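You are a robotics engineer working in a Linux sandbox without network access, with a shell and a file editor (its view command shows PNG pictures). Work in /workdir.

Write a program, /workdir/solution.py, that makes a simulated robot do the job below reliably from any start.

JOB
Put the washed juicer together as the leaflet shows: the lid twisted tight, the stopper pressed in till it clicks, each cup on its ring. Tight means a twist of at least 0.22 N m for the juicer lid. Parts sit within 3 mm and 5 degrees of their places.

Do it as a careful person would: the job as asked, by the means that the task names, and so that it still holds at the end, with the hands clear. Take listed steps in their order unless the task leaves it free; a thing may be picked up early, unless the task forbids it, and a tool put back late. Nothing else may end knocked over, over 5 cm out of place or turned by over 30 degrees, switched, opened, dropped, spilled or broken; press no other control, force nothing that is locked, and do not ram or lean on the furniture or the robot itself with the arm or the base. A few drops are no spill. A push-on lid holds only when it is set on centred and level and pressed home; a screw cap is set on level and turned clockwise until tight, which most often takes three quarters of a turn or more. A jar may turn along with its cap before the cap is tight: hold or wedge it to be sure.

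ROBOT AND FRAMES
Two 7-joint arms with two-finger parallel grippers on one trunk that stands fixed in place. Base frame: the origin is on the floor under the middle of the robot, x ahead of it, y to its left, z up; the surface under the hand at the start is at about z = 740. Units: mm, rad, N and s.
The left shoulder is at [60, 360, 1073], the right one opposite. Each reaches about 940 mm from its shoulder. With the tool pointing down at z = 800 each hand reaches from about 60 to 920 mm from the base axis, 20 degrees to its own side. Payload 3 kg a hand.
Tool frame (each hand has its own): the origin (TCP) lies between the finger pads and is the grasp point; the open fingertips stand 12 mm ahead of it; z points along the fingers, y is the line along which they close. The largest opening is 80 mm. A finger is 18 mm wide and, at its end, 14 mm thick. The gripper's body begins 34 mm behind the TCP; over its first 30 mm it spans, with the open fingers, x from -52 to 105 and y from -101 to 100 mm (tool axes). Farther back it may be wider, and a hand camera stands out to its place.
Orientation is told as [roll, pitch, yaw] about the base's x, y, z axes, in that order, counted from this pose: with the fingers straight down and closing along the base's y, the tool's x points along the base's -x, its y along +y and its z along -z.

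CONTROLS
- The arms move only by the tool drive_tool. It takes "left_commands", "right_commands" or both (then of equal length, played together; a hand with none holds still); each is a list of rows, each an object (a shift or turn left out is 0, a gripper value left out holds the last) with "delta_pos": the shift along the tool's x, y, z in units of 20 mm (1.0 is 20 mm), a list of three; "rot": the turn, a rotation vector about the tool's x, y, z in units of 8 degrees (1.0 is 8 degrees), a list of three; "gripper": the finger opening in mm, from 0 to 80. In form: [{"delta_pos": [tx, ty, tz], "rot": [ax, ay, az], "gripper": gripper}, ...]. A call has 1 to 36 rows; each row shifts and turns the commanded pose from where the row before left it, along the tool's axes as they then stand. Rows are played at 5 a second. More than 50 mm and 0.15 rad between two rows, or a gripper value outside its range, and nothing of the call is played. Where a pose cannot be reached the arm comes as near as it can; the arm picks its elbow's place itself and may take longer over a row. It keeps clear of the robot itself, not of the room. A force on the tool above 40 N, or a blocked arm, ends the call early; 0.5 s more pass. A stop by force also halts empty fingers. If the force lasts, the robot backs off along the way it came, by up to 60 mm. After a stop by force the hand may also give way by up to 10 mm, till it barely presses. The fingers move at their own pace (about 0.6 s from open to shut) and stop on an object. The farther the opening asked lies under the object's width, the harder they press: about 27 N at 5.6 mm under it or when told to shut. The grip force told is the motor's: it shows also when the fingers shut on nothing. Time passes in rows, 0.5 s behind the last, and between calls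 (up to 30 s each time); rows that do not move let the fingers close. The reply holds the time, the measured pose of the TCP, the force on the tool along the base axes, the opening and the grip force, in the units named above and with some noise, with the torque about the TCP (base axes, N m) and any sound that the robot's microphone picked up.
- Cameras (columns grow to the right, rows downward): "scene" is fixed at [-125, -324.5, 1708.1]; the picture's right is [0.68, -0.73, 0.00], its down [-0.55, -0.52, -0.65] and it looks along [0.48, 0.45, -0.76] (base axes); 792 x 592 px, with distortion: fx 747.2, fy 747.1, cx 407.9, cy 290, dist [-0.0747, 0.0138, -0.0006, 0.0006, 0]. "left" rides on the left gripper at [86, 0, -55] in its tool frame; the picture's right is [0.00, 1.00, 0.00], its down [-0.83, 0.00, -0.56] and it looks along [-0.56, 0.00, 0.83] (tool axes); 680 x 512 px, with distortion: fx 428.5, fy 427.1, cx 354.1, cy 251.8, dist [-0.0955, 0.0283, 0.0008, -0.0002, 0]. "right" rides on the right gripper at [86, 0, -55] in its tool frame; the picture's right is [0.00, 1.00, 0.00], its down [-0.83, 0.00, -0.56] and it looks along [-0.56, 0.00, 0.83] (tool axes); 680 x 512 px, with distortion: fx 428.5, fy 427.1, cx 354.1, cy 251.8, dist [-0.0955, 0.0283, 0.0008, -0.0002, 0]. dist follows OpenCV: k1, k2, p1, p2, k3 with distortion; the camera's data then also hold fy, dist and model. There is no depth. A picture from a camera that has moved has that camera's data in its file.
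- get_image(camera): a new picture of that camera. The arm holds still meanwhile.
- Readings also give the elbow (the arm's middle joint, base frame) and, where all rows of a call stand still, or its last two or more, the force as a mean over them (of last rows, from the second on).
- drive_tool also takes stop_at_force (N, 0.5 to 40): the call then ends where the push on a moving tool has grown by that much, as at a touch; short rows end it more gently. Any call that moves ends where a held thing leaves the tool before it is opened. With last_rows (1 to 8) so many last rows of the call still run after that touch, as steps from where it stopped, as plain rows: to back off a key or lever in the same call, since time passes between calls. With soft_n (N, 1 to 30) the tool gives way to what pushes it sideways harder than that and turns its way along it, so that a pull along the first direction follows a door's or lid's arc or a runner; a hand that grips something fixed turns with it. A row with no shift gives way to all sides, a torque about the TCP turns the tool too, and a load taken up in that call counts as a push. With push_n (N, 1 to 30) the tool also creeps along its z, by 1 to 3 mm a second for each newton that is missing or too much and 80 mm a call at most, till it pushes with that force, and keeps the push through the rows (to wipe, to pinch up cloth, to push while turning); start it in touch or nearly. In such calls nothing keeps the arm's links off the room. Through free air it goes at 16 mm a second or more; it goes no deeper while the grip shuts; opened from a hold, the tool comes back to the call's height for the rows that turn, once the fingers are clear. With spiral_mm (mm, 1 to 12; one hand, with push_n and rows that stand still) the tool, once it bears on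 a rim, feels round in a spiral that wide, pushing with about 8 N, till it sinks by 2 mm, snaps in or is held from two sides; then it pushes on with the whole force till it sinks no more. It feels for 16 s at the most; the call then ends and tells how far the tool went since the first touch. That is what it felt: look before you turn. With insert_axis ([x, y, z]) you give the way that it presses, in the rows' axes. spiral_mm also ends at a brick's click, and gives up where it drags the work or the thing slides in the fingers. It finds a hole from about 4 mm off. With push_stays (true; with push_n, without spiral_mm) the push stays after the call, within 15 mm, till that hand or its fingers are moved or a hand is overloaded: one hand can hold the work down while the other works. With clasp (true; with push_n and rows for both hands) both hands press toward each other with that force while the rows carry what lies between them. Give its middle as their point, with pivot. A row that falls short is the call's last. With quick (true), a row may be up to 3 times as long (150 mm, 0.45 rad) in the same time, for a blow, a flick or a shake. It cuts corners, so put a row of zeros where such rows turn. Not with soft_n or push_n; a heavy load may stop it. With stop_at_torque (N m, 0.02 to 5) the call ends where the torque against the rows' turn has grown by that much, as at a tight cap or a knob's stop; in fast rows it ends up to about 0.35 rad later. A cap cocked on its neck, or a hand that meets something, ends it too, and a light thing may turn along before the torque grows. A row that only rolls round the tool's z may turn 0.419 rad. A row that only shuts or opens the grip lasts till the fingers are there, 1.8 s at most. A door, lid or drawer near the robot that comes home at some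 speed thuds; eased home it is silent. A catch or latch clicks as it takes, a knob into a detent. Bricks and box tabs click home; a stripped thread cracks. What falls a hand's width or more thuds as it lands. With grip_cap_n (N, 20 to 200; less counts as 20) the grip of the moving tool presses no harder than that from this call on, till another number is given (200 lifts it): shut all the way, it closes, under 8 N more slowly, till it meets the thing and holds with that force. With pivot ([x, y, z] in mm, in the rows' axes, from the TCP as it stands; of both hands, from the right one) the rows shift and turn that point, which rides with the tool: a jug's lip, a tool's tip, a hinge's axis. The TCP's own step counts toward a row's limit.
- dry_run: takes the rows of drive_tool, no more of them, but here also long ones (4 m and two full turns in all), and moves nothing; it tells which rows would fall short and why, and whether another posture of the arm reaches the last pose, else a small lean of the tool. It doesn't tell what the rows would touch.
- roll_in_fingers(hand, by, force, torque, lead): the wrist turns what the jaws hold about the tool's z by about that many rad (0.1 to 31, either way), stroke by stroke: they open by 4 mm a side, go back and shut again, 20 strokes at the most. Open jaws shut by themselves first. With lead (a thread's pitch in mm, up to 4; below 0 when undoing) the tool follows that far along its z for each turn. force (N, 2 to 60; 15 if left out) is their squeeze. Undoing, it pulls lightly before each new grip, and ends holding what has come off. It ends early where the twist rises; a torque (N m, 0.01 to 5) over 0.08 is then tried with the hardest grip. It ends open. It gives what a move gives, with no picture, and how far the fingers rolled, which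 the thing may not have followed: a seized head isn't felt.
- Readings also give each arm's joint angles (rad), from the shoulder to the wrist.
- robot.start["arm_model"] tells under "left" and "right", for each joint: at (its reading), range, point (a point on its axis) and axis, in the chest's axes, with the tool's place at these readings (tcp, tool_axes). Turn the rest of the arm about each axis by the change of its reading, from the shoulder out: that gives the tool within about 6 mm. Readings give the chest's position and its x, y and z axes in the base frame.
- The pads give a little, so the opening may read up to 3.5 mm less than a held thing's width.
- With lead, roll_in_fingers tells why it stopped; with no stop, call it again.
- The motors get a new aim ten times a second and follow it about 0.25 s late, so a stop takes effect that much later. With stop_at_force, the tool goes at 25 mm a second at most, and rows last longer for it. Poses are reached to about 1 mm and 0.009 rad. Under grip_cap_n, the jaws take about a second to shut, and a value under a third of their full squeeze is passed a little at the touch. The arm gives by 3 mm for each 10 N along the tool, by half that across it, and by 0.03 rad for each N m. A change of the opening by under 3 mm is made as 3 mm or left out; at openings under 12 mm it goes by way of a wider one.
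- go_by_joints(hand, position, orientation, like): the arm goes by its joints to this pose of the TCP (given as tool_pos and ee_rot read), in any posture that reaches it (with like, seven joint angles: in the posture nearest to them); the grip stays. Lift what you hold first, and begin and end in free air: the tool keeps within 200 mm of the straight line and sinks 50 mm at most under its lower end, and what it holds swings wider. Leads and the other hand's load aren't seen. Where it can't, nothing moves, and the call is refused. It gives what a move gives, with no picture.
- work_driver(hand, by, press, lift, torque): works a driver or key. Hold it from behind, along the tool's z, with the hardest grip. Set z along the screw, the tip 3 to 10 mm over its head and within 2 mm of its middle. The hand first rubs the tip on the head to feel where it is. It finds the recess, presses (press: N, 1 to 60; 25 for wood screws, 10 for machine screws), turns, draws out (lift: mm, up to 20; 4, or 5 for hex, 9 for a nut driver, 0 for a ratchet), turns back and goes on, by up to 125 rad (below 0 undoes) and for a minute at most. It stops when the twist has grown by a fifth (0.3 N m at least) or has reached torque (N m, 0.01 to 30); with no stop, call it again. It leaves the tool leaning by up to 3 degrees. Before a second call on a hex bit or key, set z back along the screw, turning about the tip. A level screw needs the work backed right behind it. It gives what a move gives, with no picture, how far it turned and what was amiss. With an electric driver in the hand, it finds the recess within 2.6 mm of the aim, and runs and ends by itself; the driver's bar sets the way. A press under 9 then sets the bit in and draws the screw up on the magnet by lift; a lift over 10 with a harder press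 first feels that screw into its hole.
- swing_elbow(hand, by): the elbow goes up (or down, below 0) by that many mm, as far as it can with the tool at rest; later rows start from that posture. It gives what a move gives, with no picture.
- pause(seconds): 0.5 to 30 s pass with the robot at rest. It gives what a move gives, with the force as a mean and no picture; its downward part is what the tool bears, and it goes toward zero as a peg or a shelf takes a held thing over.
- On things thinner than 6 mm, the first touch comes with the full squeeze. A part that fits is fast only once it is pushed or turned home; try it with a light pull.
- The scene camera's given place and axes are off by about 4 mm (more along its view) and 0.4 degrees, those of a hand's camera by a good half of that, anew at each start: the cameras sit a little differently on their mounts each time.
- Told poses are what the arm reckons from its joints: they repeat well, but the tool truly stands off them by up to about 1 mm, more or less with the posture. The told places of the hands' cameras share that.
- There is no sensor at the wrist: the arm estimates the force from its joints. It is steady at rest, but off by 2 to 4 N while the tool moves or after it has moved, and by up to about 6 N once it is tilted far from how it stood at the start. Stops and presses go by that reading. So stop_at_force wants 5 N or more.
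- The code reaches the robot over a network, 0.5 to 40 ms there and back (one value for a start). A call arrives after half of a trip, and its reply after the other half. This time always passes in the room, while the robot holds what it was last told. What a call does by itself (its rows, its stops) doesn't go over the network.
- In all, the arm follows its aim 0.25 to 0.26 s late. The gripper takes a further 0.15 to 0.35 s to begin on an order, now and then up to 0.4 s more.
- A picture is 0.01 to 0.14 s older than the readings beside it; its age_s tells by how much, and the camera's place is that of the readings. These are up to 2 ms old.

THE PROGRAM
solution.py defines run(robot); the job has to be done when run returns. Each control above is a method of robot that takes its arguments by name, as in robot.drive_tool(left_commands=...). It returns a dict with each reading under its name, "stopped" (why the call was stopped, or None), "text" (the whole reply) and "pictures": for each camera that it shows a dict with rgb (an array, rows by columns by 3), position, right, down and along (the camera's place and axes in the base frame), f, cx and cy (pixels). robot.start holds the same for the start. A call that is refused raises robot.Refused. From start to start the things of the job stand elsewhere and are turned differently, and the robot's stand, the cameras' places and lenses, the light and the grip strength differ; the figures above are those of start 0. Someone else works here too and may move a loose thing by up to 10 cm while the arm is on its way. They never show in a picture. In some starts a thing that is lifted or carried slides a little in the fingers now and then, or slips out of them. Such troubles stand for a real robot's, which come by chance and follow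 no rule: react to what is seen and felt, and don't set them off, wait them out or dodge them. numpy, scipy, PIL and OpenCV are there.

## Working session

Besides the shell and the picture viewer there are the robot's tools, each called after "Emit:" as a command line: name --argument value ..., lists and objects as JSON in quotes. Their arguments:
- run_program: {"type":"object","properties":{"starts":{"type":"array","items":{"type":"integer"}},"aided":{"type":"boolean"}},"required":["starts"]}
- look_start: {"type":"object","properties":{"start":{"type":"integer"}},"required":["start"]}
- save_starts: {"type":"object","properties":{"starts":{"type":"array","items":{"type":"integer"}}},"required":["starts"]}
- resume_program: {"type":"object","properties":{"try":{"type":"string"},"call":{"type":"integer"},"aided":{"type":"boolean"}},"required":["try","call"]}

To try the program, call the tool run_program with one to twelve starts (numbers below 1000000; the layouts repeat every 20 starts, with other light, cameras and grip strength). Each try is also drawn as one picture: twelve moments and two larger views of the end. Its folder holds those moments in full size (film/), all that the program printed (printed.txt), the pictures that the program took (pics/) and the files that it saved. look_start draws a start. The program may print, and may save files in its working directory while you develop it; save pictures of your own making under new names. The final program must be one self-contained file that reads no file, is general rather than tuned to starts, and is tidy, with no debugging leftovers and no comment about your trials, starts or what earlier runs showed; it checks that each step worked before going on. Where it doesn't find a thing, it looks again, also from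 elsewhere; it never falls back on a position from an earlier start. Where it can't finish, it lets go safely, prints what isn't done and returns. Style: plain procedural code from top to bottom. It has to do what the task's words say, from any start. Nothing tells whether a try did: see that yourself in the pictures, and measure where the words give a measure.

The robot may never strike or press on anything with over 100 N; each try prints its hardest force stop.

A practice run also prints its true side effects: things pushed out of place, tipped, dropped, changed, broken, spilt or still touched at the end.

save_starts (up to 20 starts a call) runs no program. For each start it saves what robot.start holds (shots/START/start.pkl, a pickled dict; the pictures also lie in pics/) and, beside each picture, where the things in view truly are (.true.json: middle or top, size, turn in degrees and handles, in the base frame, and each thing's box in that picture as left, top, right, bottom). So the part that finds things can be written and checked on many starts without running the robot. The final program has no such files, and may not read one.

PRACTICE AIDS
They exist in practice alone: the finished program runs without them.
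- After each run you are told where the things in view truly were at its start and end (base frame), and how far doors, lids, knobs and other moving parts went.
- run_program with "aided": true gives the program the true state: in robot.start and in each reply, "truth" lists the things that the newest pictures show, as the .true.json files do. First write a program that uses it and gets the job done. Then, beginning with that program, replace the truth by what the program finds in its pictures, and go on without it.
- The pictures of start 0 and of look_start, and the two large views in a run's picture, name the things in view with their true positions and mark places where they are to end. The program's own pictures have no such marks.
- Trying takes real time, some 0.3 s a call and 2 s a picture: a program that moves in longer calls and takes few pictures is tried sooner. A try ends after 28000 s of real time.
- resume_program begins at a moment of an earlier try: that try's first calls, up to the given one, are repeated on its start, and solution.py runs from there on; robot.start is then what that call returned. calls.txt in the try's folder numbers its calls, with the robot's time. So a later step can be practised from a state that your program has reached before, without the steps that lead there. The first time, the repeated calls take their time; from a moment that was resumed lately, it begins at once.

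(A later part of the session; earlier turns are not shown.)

```bash
cd /workdir; ls; ls src dev; cat src/a_head.py src/b_shapes.py
```

```text
data
dev
dump.py
dump2.py
pics
runs
shots
solution.py
src
start0
dev:
bundle.py
e1.py
e10.py
e11.py
e2.py
e3.py
e4.py
e5.py
e6.py
e7.py
e8.py
e9.py
ik.py
lib0.py
lib1.py
m1.py
m2.py
m3.py
m4.py
m5.py
m6.py
m7.py
m8.py
m9.py
meas.py
mk.py
mount0.pkl
t1.py
t2.py
t3.py
t4.py
t5.py
t6.py
t7.py
vt.py

src:
a_head.py
b_shapes.py
c_vision.py
d_search.py
e_arms.py
f_plan.py
"""Puts the slow juicer together in the order of its leaflet.

Lengths are in mm and angles in rad. The place of a thing is a 4 x 4 matrix with its origin in the
middle of the thing's foot. The pose of a hand is [x, y, z, roll, pitch, yaw], as the robot reads it.
"""
import cv2
import numpy as np
from scipy.ndimage import map_coordinates
from scipy.spatial.transform import Rotation

TABLE = 740.0
HANDS = ('left', 'right')
UP = np.array([0.0, 0.0, 1.0])
DEG = np.pi / 180
TOOL_DOWN = np.diag([-1.0, 1.0, -1.0])

where = {}      # name: place in the base frame, for each thing that is not in a hand
held = {}       # hand: (name, place in the tool frame)
mount = {}      # camera: correction of its place
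state = {}      # the robot, its last readings, the work area and the parts on the motor so far
rng = np.random.default_rng(0)


class Trouble(Exception):
    """A step did not work out."""


# ---------------------------------------------------------------- geometry

def unit(v):
    return v / np.maximum(np.linalg.norm(v, axis=-1, keepdims=True), 1e-9)


def heading(angle):
    return np.array([np.cos(angle), np.sin(angle), 0.0])


def wrap(angle, period=2 * np.pi):
    return (angle + period / 2) % period - period / 2


def frame(position, rotation=np.eye(3)):
    place = np.eye(4)
    place[:3, :3], place[:3, 3] = rotation, position
    return place


def upright(position, yaw=0.0):
    return frame(position, Rotation.from_rotvec(yaw * UP).as_matrix())


def yaw_of(place):
    return np.arctan2(place[1, 0], place[0, 0])


def tilt_of(place):
    return np.arccos(np.clip(place[2, 2], -1, 1))


def carry(place, points):
    return points @ place[:3, :3].T + place[:3, 3]


def local(place, points):
    return (points - place[:3, 3]) @ place[:3, :3]


def shifted(twist, pivot):
    """The motion that turns by twist[3:] about the pivot and shifts by twist[:3]."""
    turn = Rotation.from_rotvec(twist[3:]).as_matrix()
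    return frame(pivot - turn @ pivot + twist[:3], turn)


def tool_axes(poses):
    return Rotation.from_euler('xyz', np.asarray(poses)[..., 3:]).as_matrix() @ TOOL_DOWN


def tool_frame(pose):
    return frame(pose[:3], tool_axes(pose))


# ---------------------------------------------------------------- shapes of the things

def tube(z0, z1, r0, r1=None, wall=99.0, x=0.0, clear=False):
    """An upright round solid with the radius r0 at the height z0 and r1 at z1."""
    return dict(z=(z0, z1), low=(r0,), high=(r1 or r0,), wall=wall, x=x, clear=clear)


def block(z0, z1, low, high=None):
    """A solid between two rectangles, each given as (x0, x1, y0, y1)."""
    return dict(z=(z0, z1), low=low, high=high or low, clear=False)


def ring(r, z, x=0.0, y=0.0, arc=(0, 360)):
    """Points along a level circle, each with its tangent."""
    count = int(max(r, 12) * (arc[1] - arc[0]) * DEG / 3)
    a = (arc[0] + (np.arange(count) + 0.5) * (arc[1] - arc[0]) / count) * DEG
    return np.stack([x + r * np.cos(a), y + r * np.sin(a), z + 0 * a, -np.sin(a), np.cos(a), 0 * a], 1)


def line(a, b, step=2.5):
    """Points along a straight edge, each with its tangent."""
    a, b = np.array(a, float), np.array(b, float)
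    length = np.linalg.norm(b - a)
    along = np.linspace(1.5, length - 1.5, max(3, int(length / step)))[:, None]
    return np.hstack([a + along * unit(b - a), 0 * along + unit(b - a)])


def outline(z, x0, x1, y0, y1, step=2.5):
    corners = [(x0, y0, z), (x1, y0, z), (x1, y1, z), (x0, y1, z)]
    return np.vstack([line(corners[i - 1], corners[i], step) for i in range(4)])


def posts(z0, z1, x0, x1, y0, y1):
    return np.vstack([line((x, y, z0), (x, y, z1)) for x in (x0, x1) for y in (y0, y1)])


def shape(solids, marks, paint, edges=(), flanks=(), period=None):
    """Marks are the level edges that show from above. Flanks are cones, (r0, z0, r1, z1, x), whose
    outline depends on the viewpoint. The period is the turn after which the thing looks the same."""
    skin = []
    for solid in solids:
        z0, z1 = solid['z']
        for t in np.linspace(0, 1, int((z1 - z0) / 9) + 2):
            size = (1 - t) * np.array(solid['low']) + t * np.array(solid['high'])
            z = z0 + t * (z1 - z0)
            skin.append(ring(size[0], z, solid['x'])[::2] if len(size) == 1 else outline(z, *size, step=7))
    skin = np.vstack(skin)[:, :3]
    middle = (skin.min(0) + skin.max(0)) / 2
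    return dict(solids=solids, marks=np.vstack(marks), edges=np.vstack([*marks, *edges]), flanks=flanks,
                paint=[(colour, np.vstack(points)[:, :3]) for colour, *points in paint], period=period,
                skin=skin, middle=middle, reach=np.linalg.norm(skin - middle, axis=1).max(),
                radius=np.hypot(skin[:, 0], skin[:, 1]).max(), height=skin[:, 2].max())


def cup(clear, paint, edges):
    return shape([tube(0, 76, 26.5, 29.5, 2.5, clear=clear), tube(0, 4, 26.5, clear=clear)],
                 [ring(29.6, 76), ring(26.9, 76)], paint, [ring(26.5, 0), *edges], [(26.5, 0, 29.5, 76, 0)])


SHAPES = {
    'motor': shape(
        [block(0, 6, (-140, 140, -65, 65)), tube(6, 95, 60, 57), tube(95, 102, 55.8, wall=4.3), tube(95, 126, 7, 5)],
        [ring(r, 6, x) for r in (31.3, 33.6) for x in (-100, 100)]
        + [ring(r, 102, arc=(-70, 250)) for r in (51.6, 55.8)],
        [('red', ring(25, 95), ring(40, 95)),
         ('light', *[line((x - 18, y, 6), (x + 18, y, 6)) for x in (-100, 100) for y in (-45, -41)])],
        [line((-105, y, 6), (105, y, 6), 6) for y in (-65, 65)] + [line((x, -30, 6), (x, 30, 6)) for x in (-140, 140)],
        period=2 * np.pi),
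    'leaflet': shape(
        [block(0, 265, (-210, 210, -96, 96), (-210, 210, 52, 56))],
        [line((-210, -96, 1), (210, -96, 1), 5)],
        [('red', [(x, -80.6, 28) for x in (-162, -42, 106, 136)], [(x, -37.6, 105) for x in (-162, -82, 0, 162)]),
         ('dark', [(x, -80.6, 28) for x in (56, 66, 86, 156)]), ('light', [(x, -80.6, 28) for x in (-110, -95, 10, 30)])],
        [line((x, -96, 1), (x, 52, 265), 5) for x in (-210, 210)], period=2 * np.pi),
    'block': shape(
        [block(0, 18, (-20, 20, -20, 20))], [outline(18, -20, 20, -20, 20), ring(6.5, 18)],
        [('tan', ring(14, 18))], [outline(0, -20, 20, -20, 20), posts(0, 18, -20, 20, -20, 20)], period=np.pi / 2),
    'hopper': shape(
        [tube(0, 16, 28.3, wall=3), tube(16, 36.5, 28.3, 44, 5), tube(36.5, 45, 44, wall=3.5)],
        [ring(44, 45), ring(40.5, 45)], [('red', ring(42, 45), ring(33, 29))],
        [ring(44, 36.5), ring(40.5, 36.5), ring(20.5, 16), ring(28.3, 0.5)], [(28.3, 0, 28.3, 16, 0), (44, 36.5, 44, 45, 0)]),
    'bowl': shape(
        [tube(0, 50, 49.5, wall=2.5, clear=True), tube(0, 4, 49.5, wall=37), tube(0, 29, 11.5, x=-90),
         block(10, 24, (-82, -49, -8, 8)), block(0, 16, (-11, 11, -56, -49)), block(8, 12, (49, 92, -16, 16)),
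         block(12, 30, (48, 93, -16.5, -14.5)), block(12, 30, (48, 93, 14.5, 16.5))],
        [ring(49.5, 50), ring(47, 50), ring(49.5, 4), ring(12.8, 4), ring(11.5, 29, -90), ring(6, 29, -90),
         outline(16, -11, 11, -56, -49), *[line((50, y, 30), (93, y, 30)) for y in (-16.8, 16.8)]],
        [('orange', outline(16, -9, 9, -55, -51)), ('dark', ring(30, 4), ring(8, 29, -90))],
        [line((-79, y, 24), (-52, y, 24)) for y in (-8, 8)] + [line((50, y, 30), (93, y, 30)) for y in (-14.4, 14.4)],
        [(10.8, 0, 11.5, 29, -90), (49.5, 0, 49.5, 50, 0)], period=2 * np.pi),
    'seal': shape(
        [tube(0, 12, 17.7, wall=9.4)], [ring(17.7, 12), ring(8.3, 12)], [('white', ring(13, 12))],
        [ring(17.7, 0), ring(9, 0)], [(17.7, 0, 17.7, 12, 0)]),
    'gate': shape(
        [block(0, 32, (-5, 5, -13.5, 13.5))], [outline(32, -5, 5, -13.5, 13.5, 1.5)],
        [('yellow', outline(32, -2, 2, -10.5, 10.5))],
        [outline(0, -5, 5, -13.5, 13.5, 1.5), posts(0, 32, -5, 5, -13.5, 13.5)], period=np.pi),
    'stopper': shape(
        [tube(0, 13.5, 5.8), tube(13.5, 24, 11)], [ring(11, 24)], [('orange', ring(7, 24))],
        [ring(11, 13.5), ring(5.8, 0)], [(11, 13.5, 11, 24, 0), (5.8, 0, 5.8, 13.5, 0)]),
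    'auger': shape(
        [tube(0, 30, 19.5, 27), tube(30, 48, 28), tube(48, 58, 27, 20), tube(58, 74, 11)],
        [ring(11, 74)], [('brown', ring(6, 74), ring(17, 58))],
        [ring(11, 59), ring(19.5, 0)], [(11, 58, 11, 74, 0)]),
    'cage': shape(
        [tube(0, 6, 45.5, wall=4.3), tube(6, 44, 45.5, wall=4.3, clear=True), tube(44, 55, 45.5, wall=4.3)],
        [ring(r, z) for r in (45.5, 41.2) for z in (55, 6)], [('light', ring(43.5, 55))],
        [ring(45.5, 44), ring(41.2, 44), ring(45.5, 0.5)]),
    'strainer': shape(
        [tube(0, 8, 24.5, wall=6.2), tube(8, 51.5, 24.5, 37.5, 2), tube(51.5, 63.5, 39.5, wall=3.3)],
        [ring(39.5, 63.5), ring(36.2, 63.5)], [('dark', ring(37.8, 63.5))],
        [ring(39.5, 51.5), ring(36, 52.3), ring(18.4, 7), ring(25, 1.5)],
        [(24.5, 8, 37.5, 51, 0), (39.5, 51.5, 39.5, 63.5, 0)]),
    'lid': shape(
        [tube(0, 14, 53.7, wall=3.3), tube(14, 36, 49.7, wall=2.5, clear=True),
         tube(36, 50, 49.7, 24.6, 5, clear=True), tube(50, 95, 24.6, wall=4, clear=True)],
        [ring(24.6, 95), ring(20.8, 95), ring(53.7, 14), ring(49.7, 36.3), ring(20.8, 50)], [('plain', ring(35, 44))],
        [ring(53.7, 0), ring(47.2, 14), ring(24.7, 50.8)], [(24.6, 50, 24.6, 95, 0)]),
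    'pulp cup': cup(False, [('dark', ring(28, 76), ring(10, 60))], []),
    'pusher': shape(
        [tube(0, 43, 19), tube(43, 50, 19, 25), tube(50, 53, 25), tube(53, 86, 14), tube(86, 88, 14, 11)],
        [ring(13.9, 86), ring(25, 53)], [('dark', ring(7, 88), ring(20, 53))],
        [ring(18.8, 0), ring(13.7, 53)], [(14, 53, 14, 85, 0), (19, 0, 19, 43, 0)]),
    'juice cup': cup(True, [('plain', ring(28, 76))], [ring(23.8, 4.5)]),
    'finger': shape(
        [block(-12, 12, (-9, 9, 0, 16), (-9, 9, 0, 14)), block(-36, -12, (-11, 11, 2, 30), (-10, 10, 0, 18))],
        [outline(12, -9, 9, 0, 14)], []),
}


def gap(name, points, opaque=False):
    """Signed distance from points, given in the thing's own frame, to its solids."""
    x, y, z = points[..., 0], points[..., 1], points[..., 2]
    nearest = np.full(x.shape, np.inf)
    for solid in SHAPES[name]['solids']:
        if opaque and solid['clear']:
            continue
        z0, z1 = solid['z']
        t = np.clip((z - z0) / (z1 - z0), 0, 1)
        size = [a + t * (b - a) for a, b in zip(solid['low'], solid['high'])]
        if len(size) == 1:
            beyond = np.hypot(x - solid['x'], y) - size[0]
            apart = [np.maximum(beyond, -beyond - solid['wall'])]
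        else:
            apart = [np.maximum(size[0] - x, x - size[1]), np.maximum(size[2] - y, y - size[3])]
        apart.append(np.maximum(z0 - z, z - z1))
        outside = np.sqrt(sum(np.maximum(d, 0) ** 2 for d in apart))
        nearest = np.minimum(nearest, outside + np.minimum(np.maximum.reduce(apart), 0))
    return nearest
```

```bash
cd /workdir; cat src/c_vision.py src/d_search.py
```

```text
# ---------------------------------------------------------------- pictures

LENS = frame([86, 0, -55], np.array([[0, 1, 0], [-0.8273, 0, -0.5618], [-0.5618, 0, 0.8273]]).T)
SECTORS = 8
COLOURS = ('red', 'orange', 'yellow', 'brown', 'tan', 'white', 'light', 'dark', 'plain')


def colour_maps(rgb, grey):
    """One map for each of COLOURS; grey is the brightness of the table."""
    hue, sat, value = cv2.split(cv2.cvtColor(rgb, cv2.COLOR_RGB2HSV))
    hue, value = (hue + 60) % 360 - 60, value / grey
    maps = dict(red=(abs(hue) < 11) & (sat > 0.3), orange=(abs(hue - 25) < 10) & (sat > 0.62),
                yellow=(abs(hue - 50) < 12) & (sat > 0.5), brown=(abs(hue - 21) < 7) & (sat > 0.28) & (value < 1.3),
                tan=(abs(hue - 33) < 7) & (abs(sat - 0.45) < 0.18), white=(sat < 0.28) & (value > 1.1),
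                light=(sat < 0.25) & (value > 0.9), dark=(sat < 0.35) & (value < 0.75),
                plain=(sat < 0.2) & (abs(value - 0.9) < 0.35))
    return np.stack([maps[colour] for colour in COLOURS])


def find_edges(rgb):
    """Edge points to a fraction of a pixel and, for each sector of direction, a map of the nearest one."""
    dx, dy = cv2.Sobel(rgb, cv2.CV_32F, 1, 0), cv2.Sobel(rgb, cv2.CV_32F, 0, 1)
    xx, yy, xy = (dx * dx).mean(2), (dy * dy).mean(2), (dx * dy).mean(2)
    angle = 0.5 * np.arctan2(2 * xy, xx - yy)
    size = np.sqrt((xx + yy + np.hypot(xx - yy, 2 * xy)) / 2)
    noise = max(np.median(size), 2.0)
    slopes = [(8 * size * f(angle)).astype(np.int16) for f in (np.cos, np.sin)]
    rows, cols = np.nonzero(cv2.Canny(*slopes, 8 * 1.7 * noise, 8 * 3.3 * noise, L2gradient=True))
    points, angle = np.stack([cols, rows], 1).astype(np.float32), angle[rows, cols]
    normal = np.stack([np.cos(angle), np.sin(angle)], 1)
    a, b, c = [map_coordinates(size, (points + k * normal).T[::-1], order=1, mode='nearest') for k in (-1, 0, 1)]
    points += normal * np.clip(0.5 * (a - c) / np.minimum(a - 2 * b + c, -1e-3), -0.7, 0.7)[:, None]
    nearest = np.zeros((SECTORS, *size.shape), np.uint16)
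    for sector in range(SECTORS):
        chosen = np.nonzero(abs(wrap(angle - sector * np.pi / SECTORS, np.pi)) < 20 * DEG)[0]
        if len(chosen):
            others = np.ones(size.shape, np.uint8)
            others[rows[chosen], cols[chosen]] = 0
            labels = cv2.distanceTransformWithLabels(others, cv2.DIST_L2, 5, labelType=cv2.DIST_LABEL_PIXEL)[1]
            nearest[sector] = chosen[labels - 1]
    return np.vstack([points, [[-99, -99]]]).astype(np.float32), nearest


def make_view(picture, hand, tool, opening):
    lens = np.array([[picture['f'], 0, picture['cx']], [0, picture['fy'], picture['cy']], [0, 0, 1]])
    maps = cv2.initUndistortRectifyMap(lens, np.array(picture['dist']), None, lens, picture['rgb'].shape[1::-1], cv2.CV_32F)
    rgb = cv2.GaussianBlur(cv2.remap(picture['rgb'].astype(np.float32), *maps, cv2.INTER_CUBIC, None, cv2.BORDER_REPLICATE), (0, 0), 0.8)
    points, nearest = find_edges(rgb)
    greys = state.setdefault('greys', {}).setdefault(hand, [])
    greys.append(np.median(rgb[:350].max(2)))
    fingers = [('finger', tool @ upright([0, side * opening / 2, 0], (1 - side) * np.pi / 2)) for side in (1, -1)]
    return dict(hand=hand, tool=tool, lens=lens, size=np.array(rgb.shape[1::-1]), points=points, nearest=nearest,
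                colours=colour_maps(np.maximum(rgb, 0), np.median(greys)), fingers=fingers)


def camera_of(view):
    return view['tool'] @ LENS @ mount.get(view['hand'], np.eye(4))


def project(view, points):
    """The pixels of points in the base frame, and their depths."""
    seen = local(camera_of(view), points) @ view['lens'].T
    return seen[..., :2] / np.maximum(seen[..., 2:], 1e-3), seen[..., 2]


def in_picture(view, pixels):
    return ((pixels > 3) & (pixels < view['size'] - 4)).all(-1)


def cell(view, pixels):
    """Row and column of the pixels."""
    index = np.clip(pixels + 0.5, 0, view['size'] - 1).astype(np.intp)
    return index[..., 1], index[..., 0]


def sector_of(normals):
    return np.round(np.arctan2(normals[..., 1], normals[..., 0]) * SECTORS / np.pi).astype(np.intp) % SECTORS


def normals_of(view, points, tangents):
    along = unit(project(view, points + 0.1 * tangents)[0] - project(view, points)[0])
    return along[..., ::-1] * [-1, 1]


def in_sight(view, points, scene):
    """Which points lie in the picture with nothing of the scene, a list of (name, place), before them."""
    eye = camera_of(view)[:3, 3]
    free = in_picture(view, project(view, points)[0])
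    rays, length = unit(eye - points), np.linalg.norm(eye - points, axis=1)
    for name, place in scene + view['fingers']:
        middle, reach = carry(place, SHAPES[name]['middle']), SHAPES[name]['reach']
        closest = ((middle - points) * rays).sum(1)
        chord = np.sqrt(np.maximum(reach ** 2 - ((middle - points) ** 2).sum(1) + closest ** 2, 0))
        first, last = np.maximum(closest - chord, 1.5), np.minimum(closest + chord, length)
        hit = np.nonzero(free & (last > first))[0]
        if len(hit):
            steps = first[hit, None] + (last - first)[hit, None] * np.linspace(0, 1, 64) ** 1.3
            path = local(place, points[hit, None] + steps[..., None] * rays[hit, None])
            free[hit] = gap(name, path.astype(np.float32), True).min(1) > (1.0 if name == 'finger' else -0.3)
    return free


def edges_from(eye, name, place):
    """The edges of a thing as seen from the eye: points and tangents in the base frame."""
    eye = local(place, eye)
    edges = [SHAPES[name]['edges']]
    for r0, z0, r1, z1, x in SHAPES[name]['flanks']:
        cosine = (r0 + (r1 - r0) / (z1 - z0) * (eye[2] - z0)) / max(np.hypot(eye[0] - x, eye[1]), 1e-6)
        for side in (1, -1) if abs(cosine) < 0.9 else ():
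            out = heading(np.arctan2(eye[1], eye[0] - x) + side * np.arccos(cosine))
            edges.append(line(r0 * out + [x, 0, z0], r1 * out + [x, 0, z1]))
    edges = np.vstack(edges)
    return carry(place, edges[:, :3]), edges[:, 3:] @ place[:3, :3].T


def pixel_rates(view, points, pivot):
    """How the pixels of points change with each of the six parts of a twist about the pivot."""
    moves = [0.1 * axis + 0 * points for axis in np.eye(3)] + [np.cross(1e-3 * axis, points - pivot) for axis in np.eye(3)]
    rates = np.stack([project(view, points + move)[0] - project(view, points)[0] for move in moves], -1)
    return rates / np.repeat([0.1, 1e-3], 3)


def expected(view, group, others, pivot):
    """What the view should show of a group of things: its edges and its coloured points."""
    eye = camera_of(view)[:3, 3]
    points, tangents = map(np.vstack, zip(*[edges_from(eye, *thing) for thing in group]))
    paint = [(COLOURS.index(colour), carry(place, spots)) for name, place in group for colour, spots in SHAPES[name]['paint']]
    colours = np.concatenate([np.full(len(spots), colour) for colour, spots in paint])
    spots = np.vstack([spots for _, spots in paint])
    free = in_sight(view, np.vstack([points, spots]), group + others)
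    edge_free, spot_free = free[:len(points)], free[len(points):]
    points, spots = points[edge_free], spots[spot_free]
    pixels, depth = project(view, points)
    normals = normals_of(view, points, tangents[edge_free])
    return dict(view=view, pixels=pixels, normals=normals, sectors=sector_of(normals), rates=pixel_rates(view, points, pivot),
                slack=np.hypot(0.8, 0.25 * view['lens'][0, 0] / depth), colours=colours[spot_free],
                spots=project(view, spots)[0], spot_rates=pixel_rates(view, spots, pivot))


def misses(model, twists):
    """For each twist: the way from each expected edge point to the nearest edge, across it and in all."""
    view = model['view']
    pixels = model['pixels'] + np.tensordot(twists, model['rates'], (1, 2))
    way = view['points'][view['nearest'][(model['sectors'], *cell(view, pixels))]] - pixels
    across = (way * model['normals']).sum(-1)
    return across, np.maximum(abs(across), np.linalg.norm(way, axis=-1) - 1.0)


def freedom(shift, turn, axes=np.eye(3)):
    """Twists, as columns, that are one standard deviation of a place along and about the given axes."""
    spread = np.kron(np.eye(2), axes) * np.concatenate([shift, np.array(turn) * DEG])
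    return spread[:, spread.any(0)]


def fit(views, group, others, spread, pivot=None, starts=120):
    """Moves a group of things as one body, within the spread, till its edges lie on those of the views.
    Gives the motion, the shares of its edges and colours that the views bear out, and the edges' count."""
    pivot = group[0][1][:3, 3] if pivot is None else pivot
    motion, best, size = np.eye(4), np.zeros(spread.shape[1]), spread.shape[1]
    for scatter, widths in ((1.2, (4, 3, 2, 1.5, 1, 1)), (0.25, (2, 1.5, 1, 1, 1))):
        moved = [(name, motion @ place) for name, place in group]
        models = [expected(view, moved, others, carry(motion, pivot)) for view in views]
        models = [model for model in models if len(model['pixels']) > 5]
        count = sum(len(model['pixels']) for model in models)
        if not models:
            return dict(motion=motion, edges=0.0, colour=0.0, count=0, models=[])
        weight = min(0.5, 8 / count ** 0.5)
        tries = scatter * rng.standard_normal((starts if scatter > 1 else starts // 4, size))
        tries[0] = 0
        for width in widths:
            normal, pull = np.eye(size), -(best + tries)
            for model in models:
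                rates = np.einsum('ni,nij->nj', model['normals'], model['rates']) @ spread
                across, apart = misses(model, tries @ spread.T)
                slack = width * model['slack']
                trust = weight * np.exp(-0.5 * (apart / slack) ** 2) / model['slack'] ** 2
                normal = normal + (trust @ (rates[:, :, None] * rates[:, None]).reshape(len(rates), -1)).reshape(-1, size, size)
                pull = pull + (trust * across) @ rates
            tries = tries + np.linalg.solve(normal, pull[..., None])[..., 0]
        twists = tries @ spread.T
        edges = sum(np.exp(-0.5 * (misses(m, twists)[1] / m['slack']) ** 2).sum(1) for m in models)
        colour = sum(m['view']['colours'][(m['colours'], *cell(m['view'], m['spots'] + np.tensordot(twists, m['spot_rates'], (1, 2))))].sum(1)
                     for m in models)
        k = np.argmax(weight * (edges + 0.3 * colour) - 0.5 * ((best + tries) ** 2).sum(1))
        best, motion = best + tries[k], shifted(twists[k], carry(motion, pivot)) @ motion
    spots = sum(len(model['spots']) for model in models)
    return dict(motion=motion, edges=edges[k] / count, colour=(colour[k] + 0.5) / (spots + 1), count=count,
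                models=models, twist=twists[k])


# ---------------------------------------------------------------- finding things

GRID = 2.0


def scene(*without):
    """All known things but the named ones, as a list of (name, place)."""
    return [(name, place) for name, place in where.items() if name not in without]


def on_table(name, shift=3.0, turn=3.0):
    return freedom([shift, shift, 0.5], [0, 0, turn if SHAPES[name]['period'] else 0])


def open_pixels(view, blockers):
    """A map of the pixels that are not covered by the fingers or the given things."""
    covered = np.zeros(view['size'][::-1], np.uint8)
    for name, place in blockers + view['fingers']:
        skin = SHAPES[name]['skin']
        pixels, depth = project(view, carry(place, skin[skin[:, 2] > 8] if name == 'motor' else skin))
        if (depth > 20).any():
            cv2.fillConvexPoly(covered, cv2.convexHull(pixels[depth > 20].astype(np.int32)), 1)
    return covered == 0


def layer(views, masks, xs, ys, z, slack):
    """How well the views together show, over a level plane, an edge of each direction and each colour."""
    grid = np.stack([*np.meshgrid(xs, ys, indexing='ij'), np.full((len(xs), len(ys)), z)], -1).reshape(-1, 3)
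    total, count = np.zeros((SECTORS + len(COLOURS), len(grid)), np.float32), np.full(len(grid), 0.3, np.float32)
    for view, mask in zip(views, masks):
        pixels, depth = project(view, grid)
        seen = np.nonzero(in_picture(view, pixels) & mask[cell(view, pixels)])[0]
        pixels, reach = pixels[seen].astype(np.float32), slack * view['lens'][0, 0] / depth[seen]
        index = cell(view, pixels)
        steps = [project(view, grid[seen] + axis)[0] - pixels for axis in np.eye(3)[:2]]
        for sector in range(SECTORS):
            along = steps[0] * np.cos(sector * np.pi / SECTORS) + steps[1] * np.sin(sector * np.pi / SECTORS)
            way = view['points'][view['nearest'][(sector_of(along[:, ::-1] * [-1, 1]), *index)]] - pixels
            total[sector, seen] += np.exp(-0.5 * np.minimum((way ** 2).sum(1) / reach ** 2, 50))
        total[SECTORS:, seen] += view['colours'][:, index[0], index[1]]
        count[seen] += 1
    return (total / count).reshape(-1, len(xs), len(ys))


def guesses(views, name, low, high, blockers, slack=1.5, number=5):
    """The likeliest places of a thing that stands on the table between the corners low and high."""
    model, margin = SHAPES[name], int(SHAPES[name]['radius'] / GRID) + 16
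    xs, ys = [np.arange(low[i] - margin * GRID, high[i] + margin * GRID, GRID) for i in (0, 1)]
    masks = [open_pixels(view, blockers) for view in views]
    marks = model['marks'][::len(model['marks']) // 90 + 1]
    paint = [(SECTORS + COLOURS.index(colour), spots[::len(spots) // 15 + 1]) for colour, spots in model['paint']]
    heights = {round(z) for points in [marks] + [spots for _, spots in paint] for z in points[:, 2]}
    layers = {z: layer(views, masks, xs, ys, TABLE + z, slack) for z in heights}

    def mean(kinds, points):
        cells = np.round(points[:, :2] / GRID).astype(int) + margin
        return sum(layers[round(z)][kind, i:i + len(xs) - 2 * margin, j:j + len(ys) - 2 * margin]
                   for kind, (i, j), z in zip(kinds, cells, points[:, 2])) / len(points)

    yaws = np.arange(0, model['period'] or 1e-3, min(2.5 * slack / model['radius'], 0.2))
    score, best_yaw = 0.0, 0.0
    for yaw in yaws:
        turn = upright([0, 0, 0], yaw)
        kinds = sector_of(carry(turn, marks[:, 3:]))
        value = mean(kinds, carry(turn, marks[:, :3]))
        for kind, spots in paint:
            value = value * (0.25 + mean([kind] * len(spots), carry(turn, spots)))
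        score, best_yaw = np.maximum(score, value), np.where(value > score, yaw, best_yaw)
    grid = np.stack(np.meshgrid(xs[margin:-margin], ys[margin:-margin], [TABLE], indexing='ij'), -1)[:, :, 0]
    for other, place in scene(name):
        if place[2, 3] < TABLE + 3:
            score[gap(other, local(place, grid + 3 * UP)) < 3] = 0
            score[np.linalg.norm(grid - place[:3, 3], axis=-1) < 25] = 0
    found = []
    for _ in range(number):
        k = np.unravel_index(score.argmax(), score.shape)
        found.append(upright(grid[k], best_yaw[k]))
        score[np.linalg.norm(grid - grid[k], axis=-1) < 8] = 0
    return found


def merit(result):
    return result['edges'] * (0.3 + 0.7 * result['colour']) * result['count'] / (result['count'] + 10)


def search(views, name, low, high, slack=1.5):
    """The best place for a thing on the table, and how well the views bear it out."""
    blockers = [thing for thing in scene(name) if thing[0] in ('motor', 'leaflet')]
    best = (0.0, None)
    for place in guesses(views, name, low, high, blockers, slack):
        near = [view for view in views if in_picture(view, project(view, carry(place, SHAPES[name]['skin']))[0]).any()]
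        result = fit(near, [(name, place)], scene(name), on_table(name, 2 * slack, 2.0), starts=40)
        if merit(result) > best[0]:
            best = (merit(result), result['motion'] @ place)
    return best


def calibrate(views, names):
    """Adjusts the mounts of the cameras and the places of the things till all views agree."""
    size = 12 + 3 * len(names)
    normal = np.diag(np.concatenate([np.tile([2.0] * 3 + [0.005] * 3, 2), np.tile([5, 5, 0.1], len(names))]) ** -2.0)
    pull = np.zeros(size)
    for h, hand in enumerate(HANDS):
        so_far = mount.get(hand, np.eye(4))
        pull[6 * h:6 * h + 6] = -np.diag(normal)[:6] * np.append(so_far[:3, 3], Rotation.from_matrix(so_far[:3, :3]).as_rotvec())
    sightings = []
    for view in views:
        camera, h = camera_of(view), HANDS.index(view['hand'])
        for n, name in enumerate(names):
            place = where[name]
            result = fit([view], [(name, place)], scene(name), freedom([2.5, 2.5, 1.5], [0, 0, bool(SHAPES[name]['period'])]), starts=40)
            if result['edges'] < 0.4 or result['count'] < 0.3 * len(SHAPES[name]['marks']):
                continue
            model = result['models'][0]
            apart = misses(model, result['twist'][None])[1][0]
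            rates = np.einsum('ni,nij->nj', model['normals'], model['rates'])
            known = (rates.T * np.exp(-0.5 * (apart / model['slack']) ** 2) / model['slack'] ** 2) @ rates * 0.3
            parts = [0, 1, 2, 5]
            spread = np.linalg.inv(known[np.ix_(parts, parts)] + np.diag([1e-3, 1e-3, 1e-3, 1.0]))
            weight = np.linalg.inv(spread + np.diag([0.3, 0.3, 0.5, 0.003]) ** 2)
            effect = np.zeros((6, size))
            effect[:3, 6 * h:6 * h + 3] = effect[3:, 6 * h + 3:6 * h + 6] = -camera[:3, :3]
            effect[:3, 6 * h + 3:6 * h + 6] = -np.cross(camera[:3, :3].T, place[:3, 3] - camera[:3, 3]).T
            effect[[0, 1, 5], 12 + 3 * n + np.arange(3)] = 1
            seen = np.append((result['motion'] @ place - place)[:3, 3], yaw_of(result['motion']))
            sightings.append((effect[parts], weight, seen))
    step = np.zeros(size)
    for tolerance in (1e4, 30, 10, 10):
        trust = [1 / (1 + (seen - a @ step) @ w @ (seen - a @ step) / tolerance) for a, w, seen in sightings]
        step = np.linalg.solve(normal + sum(t * a.T @ w @ a for t, (a, w, _) in zip(trust, sightings)),
                               pull + sum(t * a.T @ w @ seen for t, (a, w, seen) in zip(trust, sightings)))
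    for h, hand in enumerate(HANDS):
        mount[hand] = mount.get(hand, np.eye(4)) @ shifted(step[6 * h:6 * h + 6], np.zeros(3))
    for name, (x, y, yaw) in zip(names, step[12:].reshape(-1, 3)):
        where[name] = upright([*where[name][:2, 3] + [x, y], TABLE], yaw_of(where[name]) + yaw)
    return np.array([seen - a @ step for a, w, seen in sightings])
```

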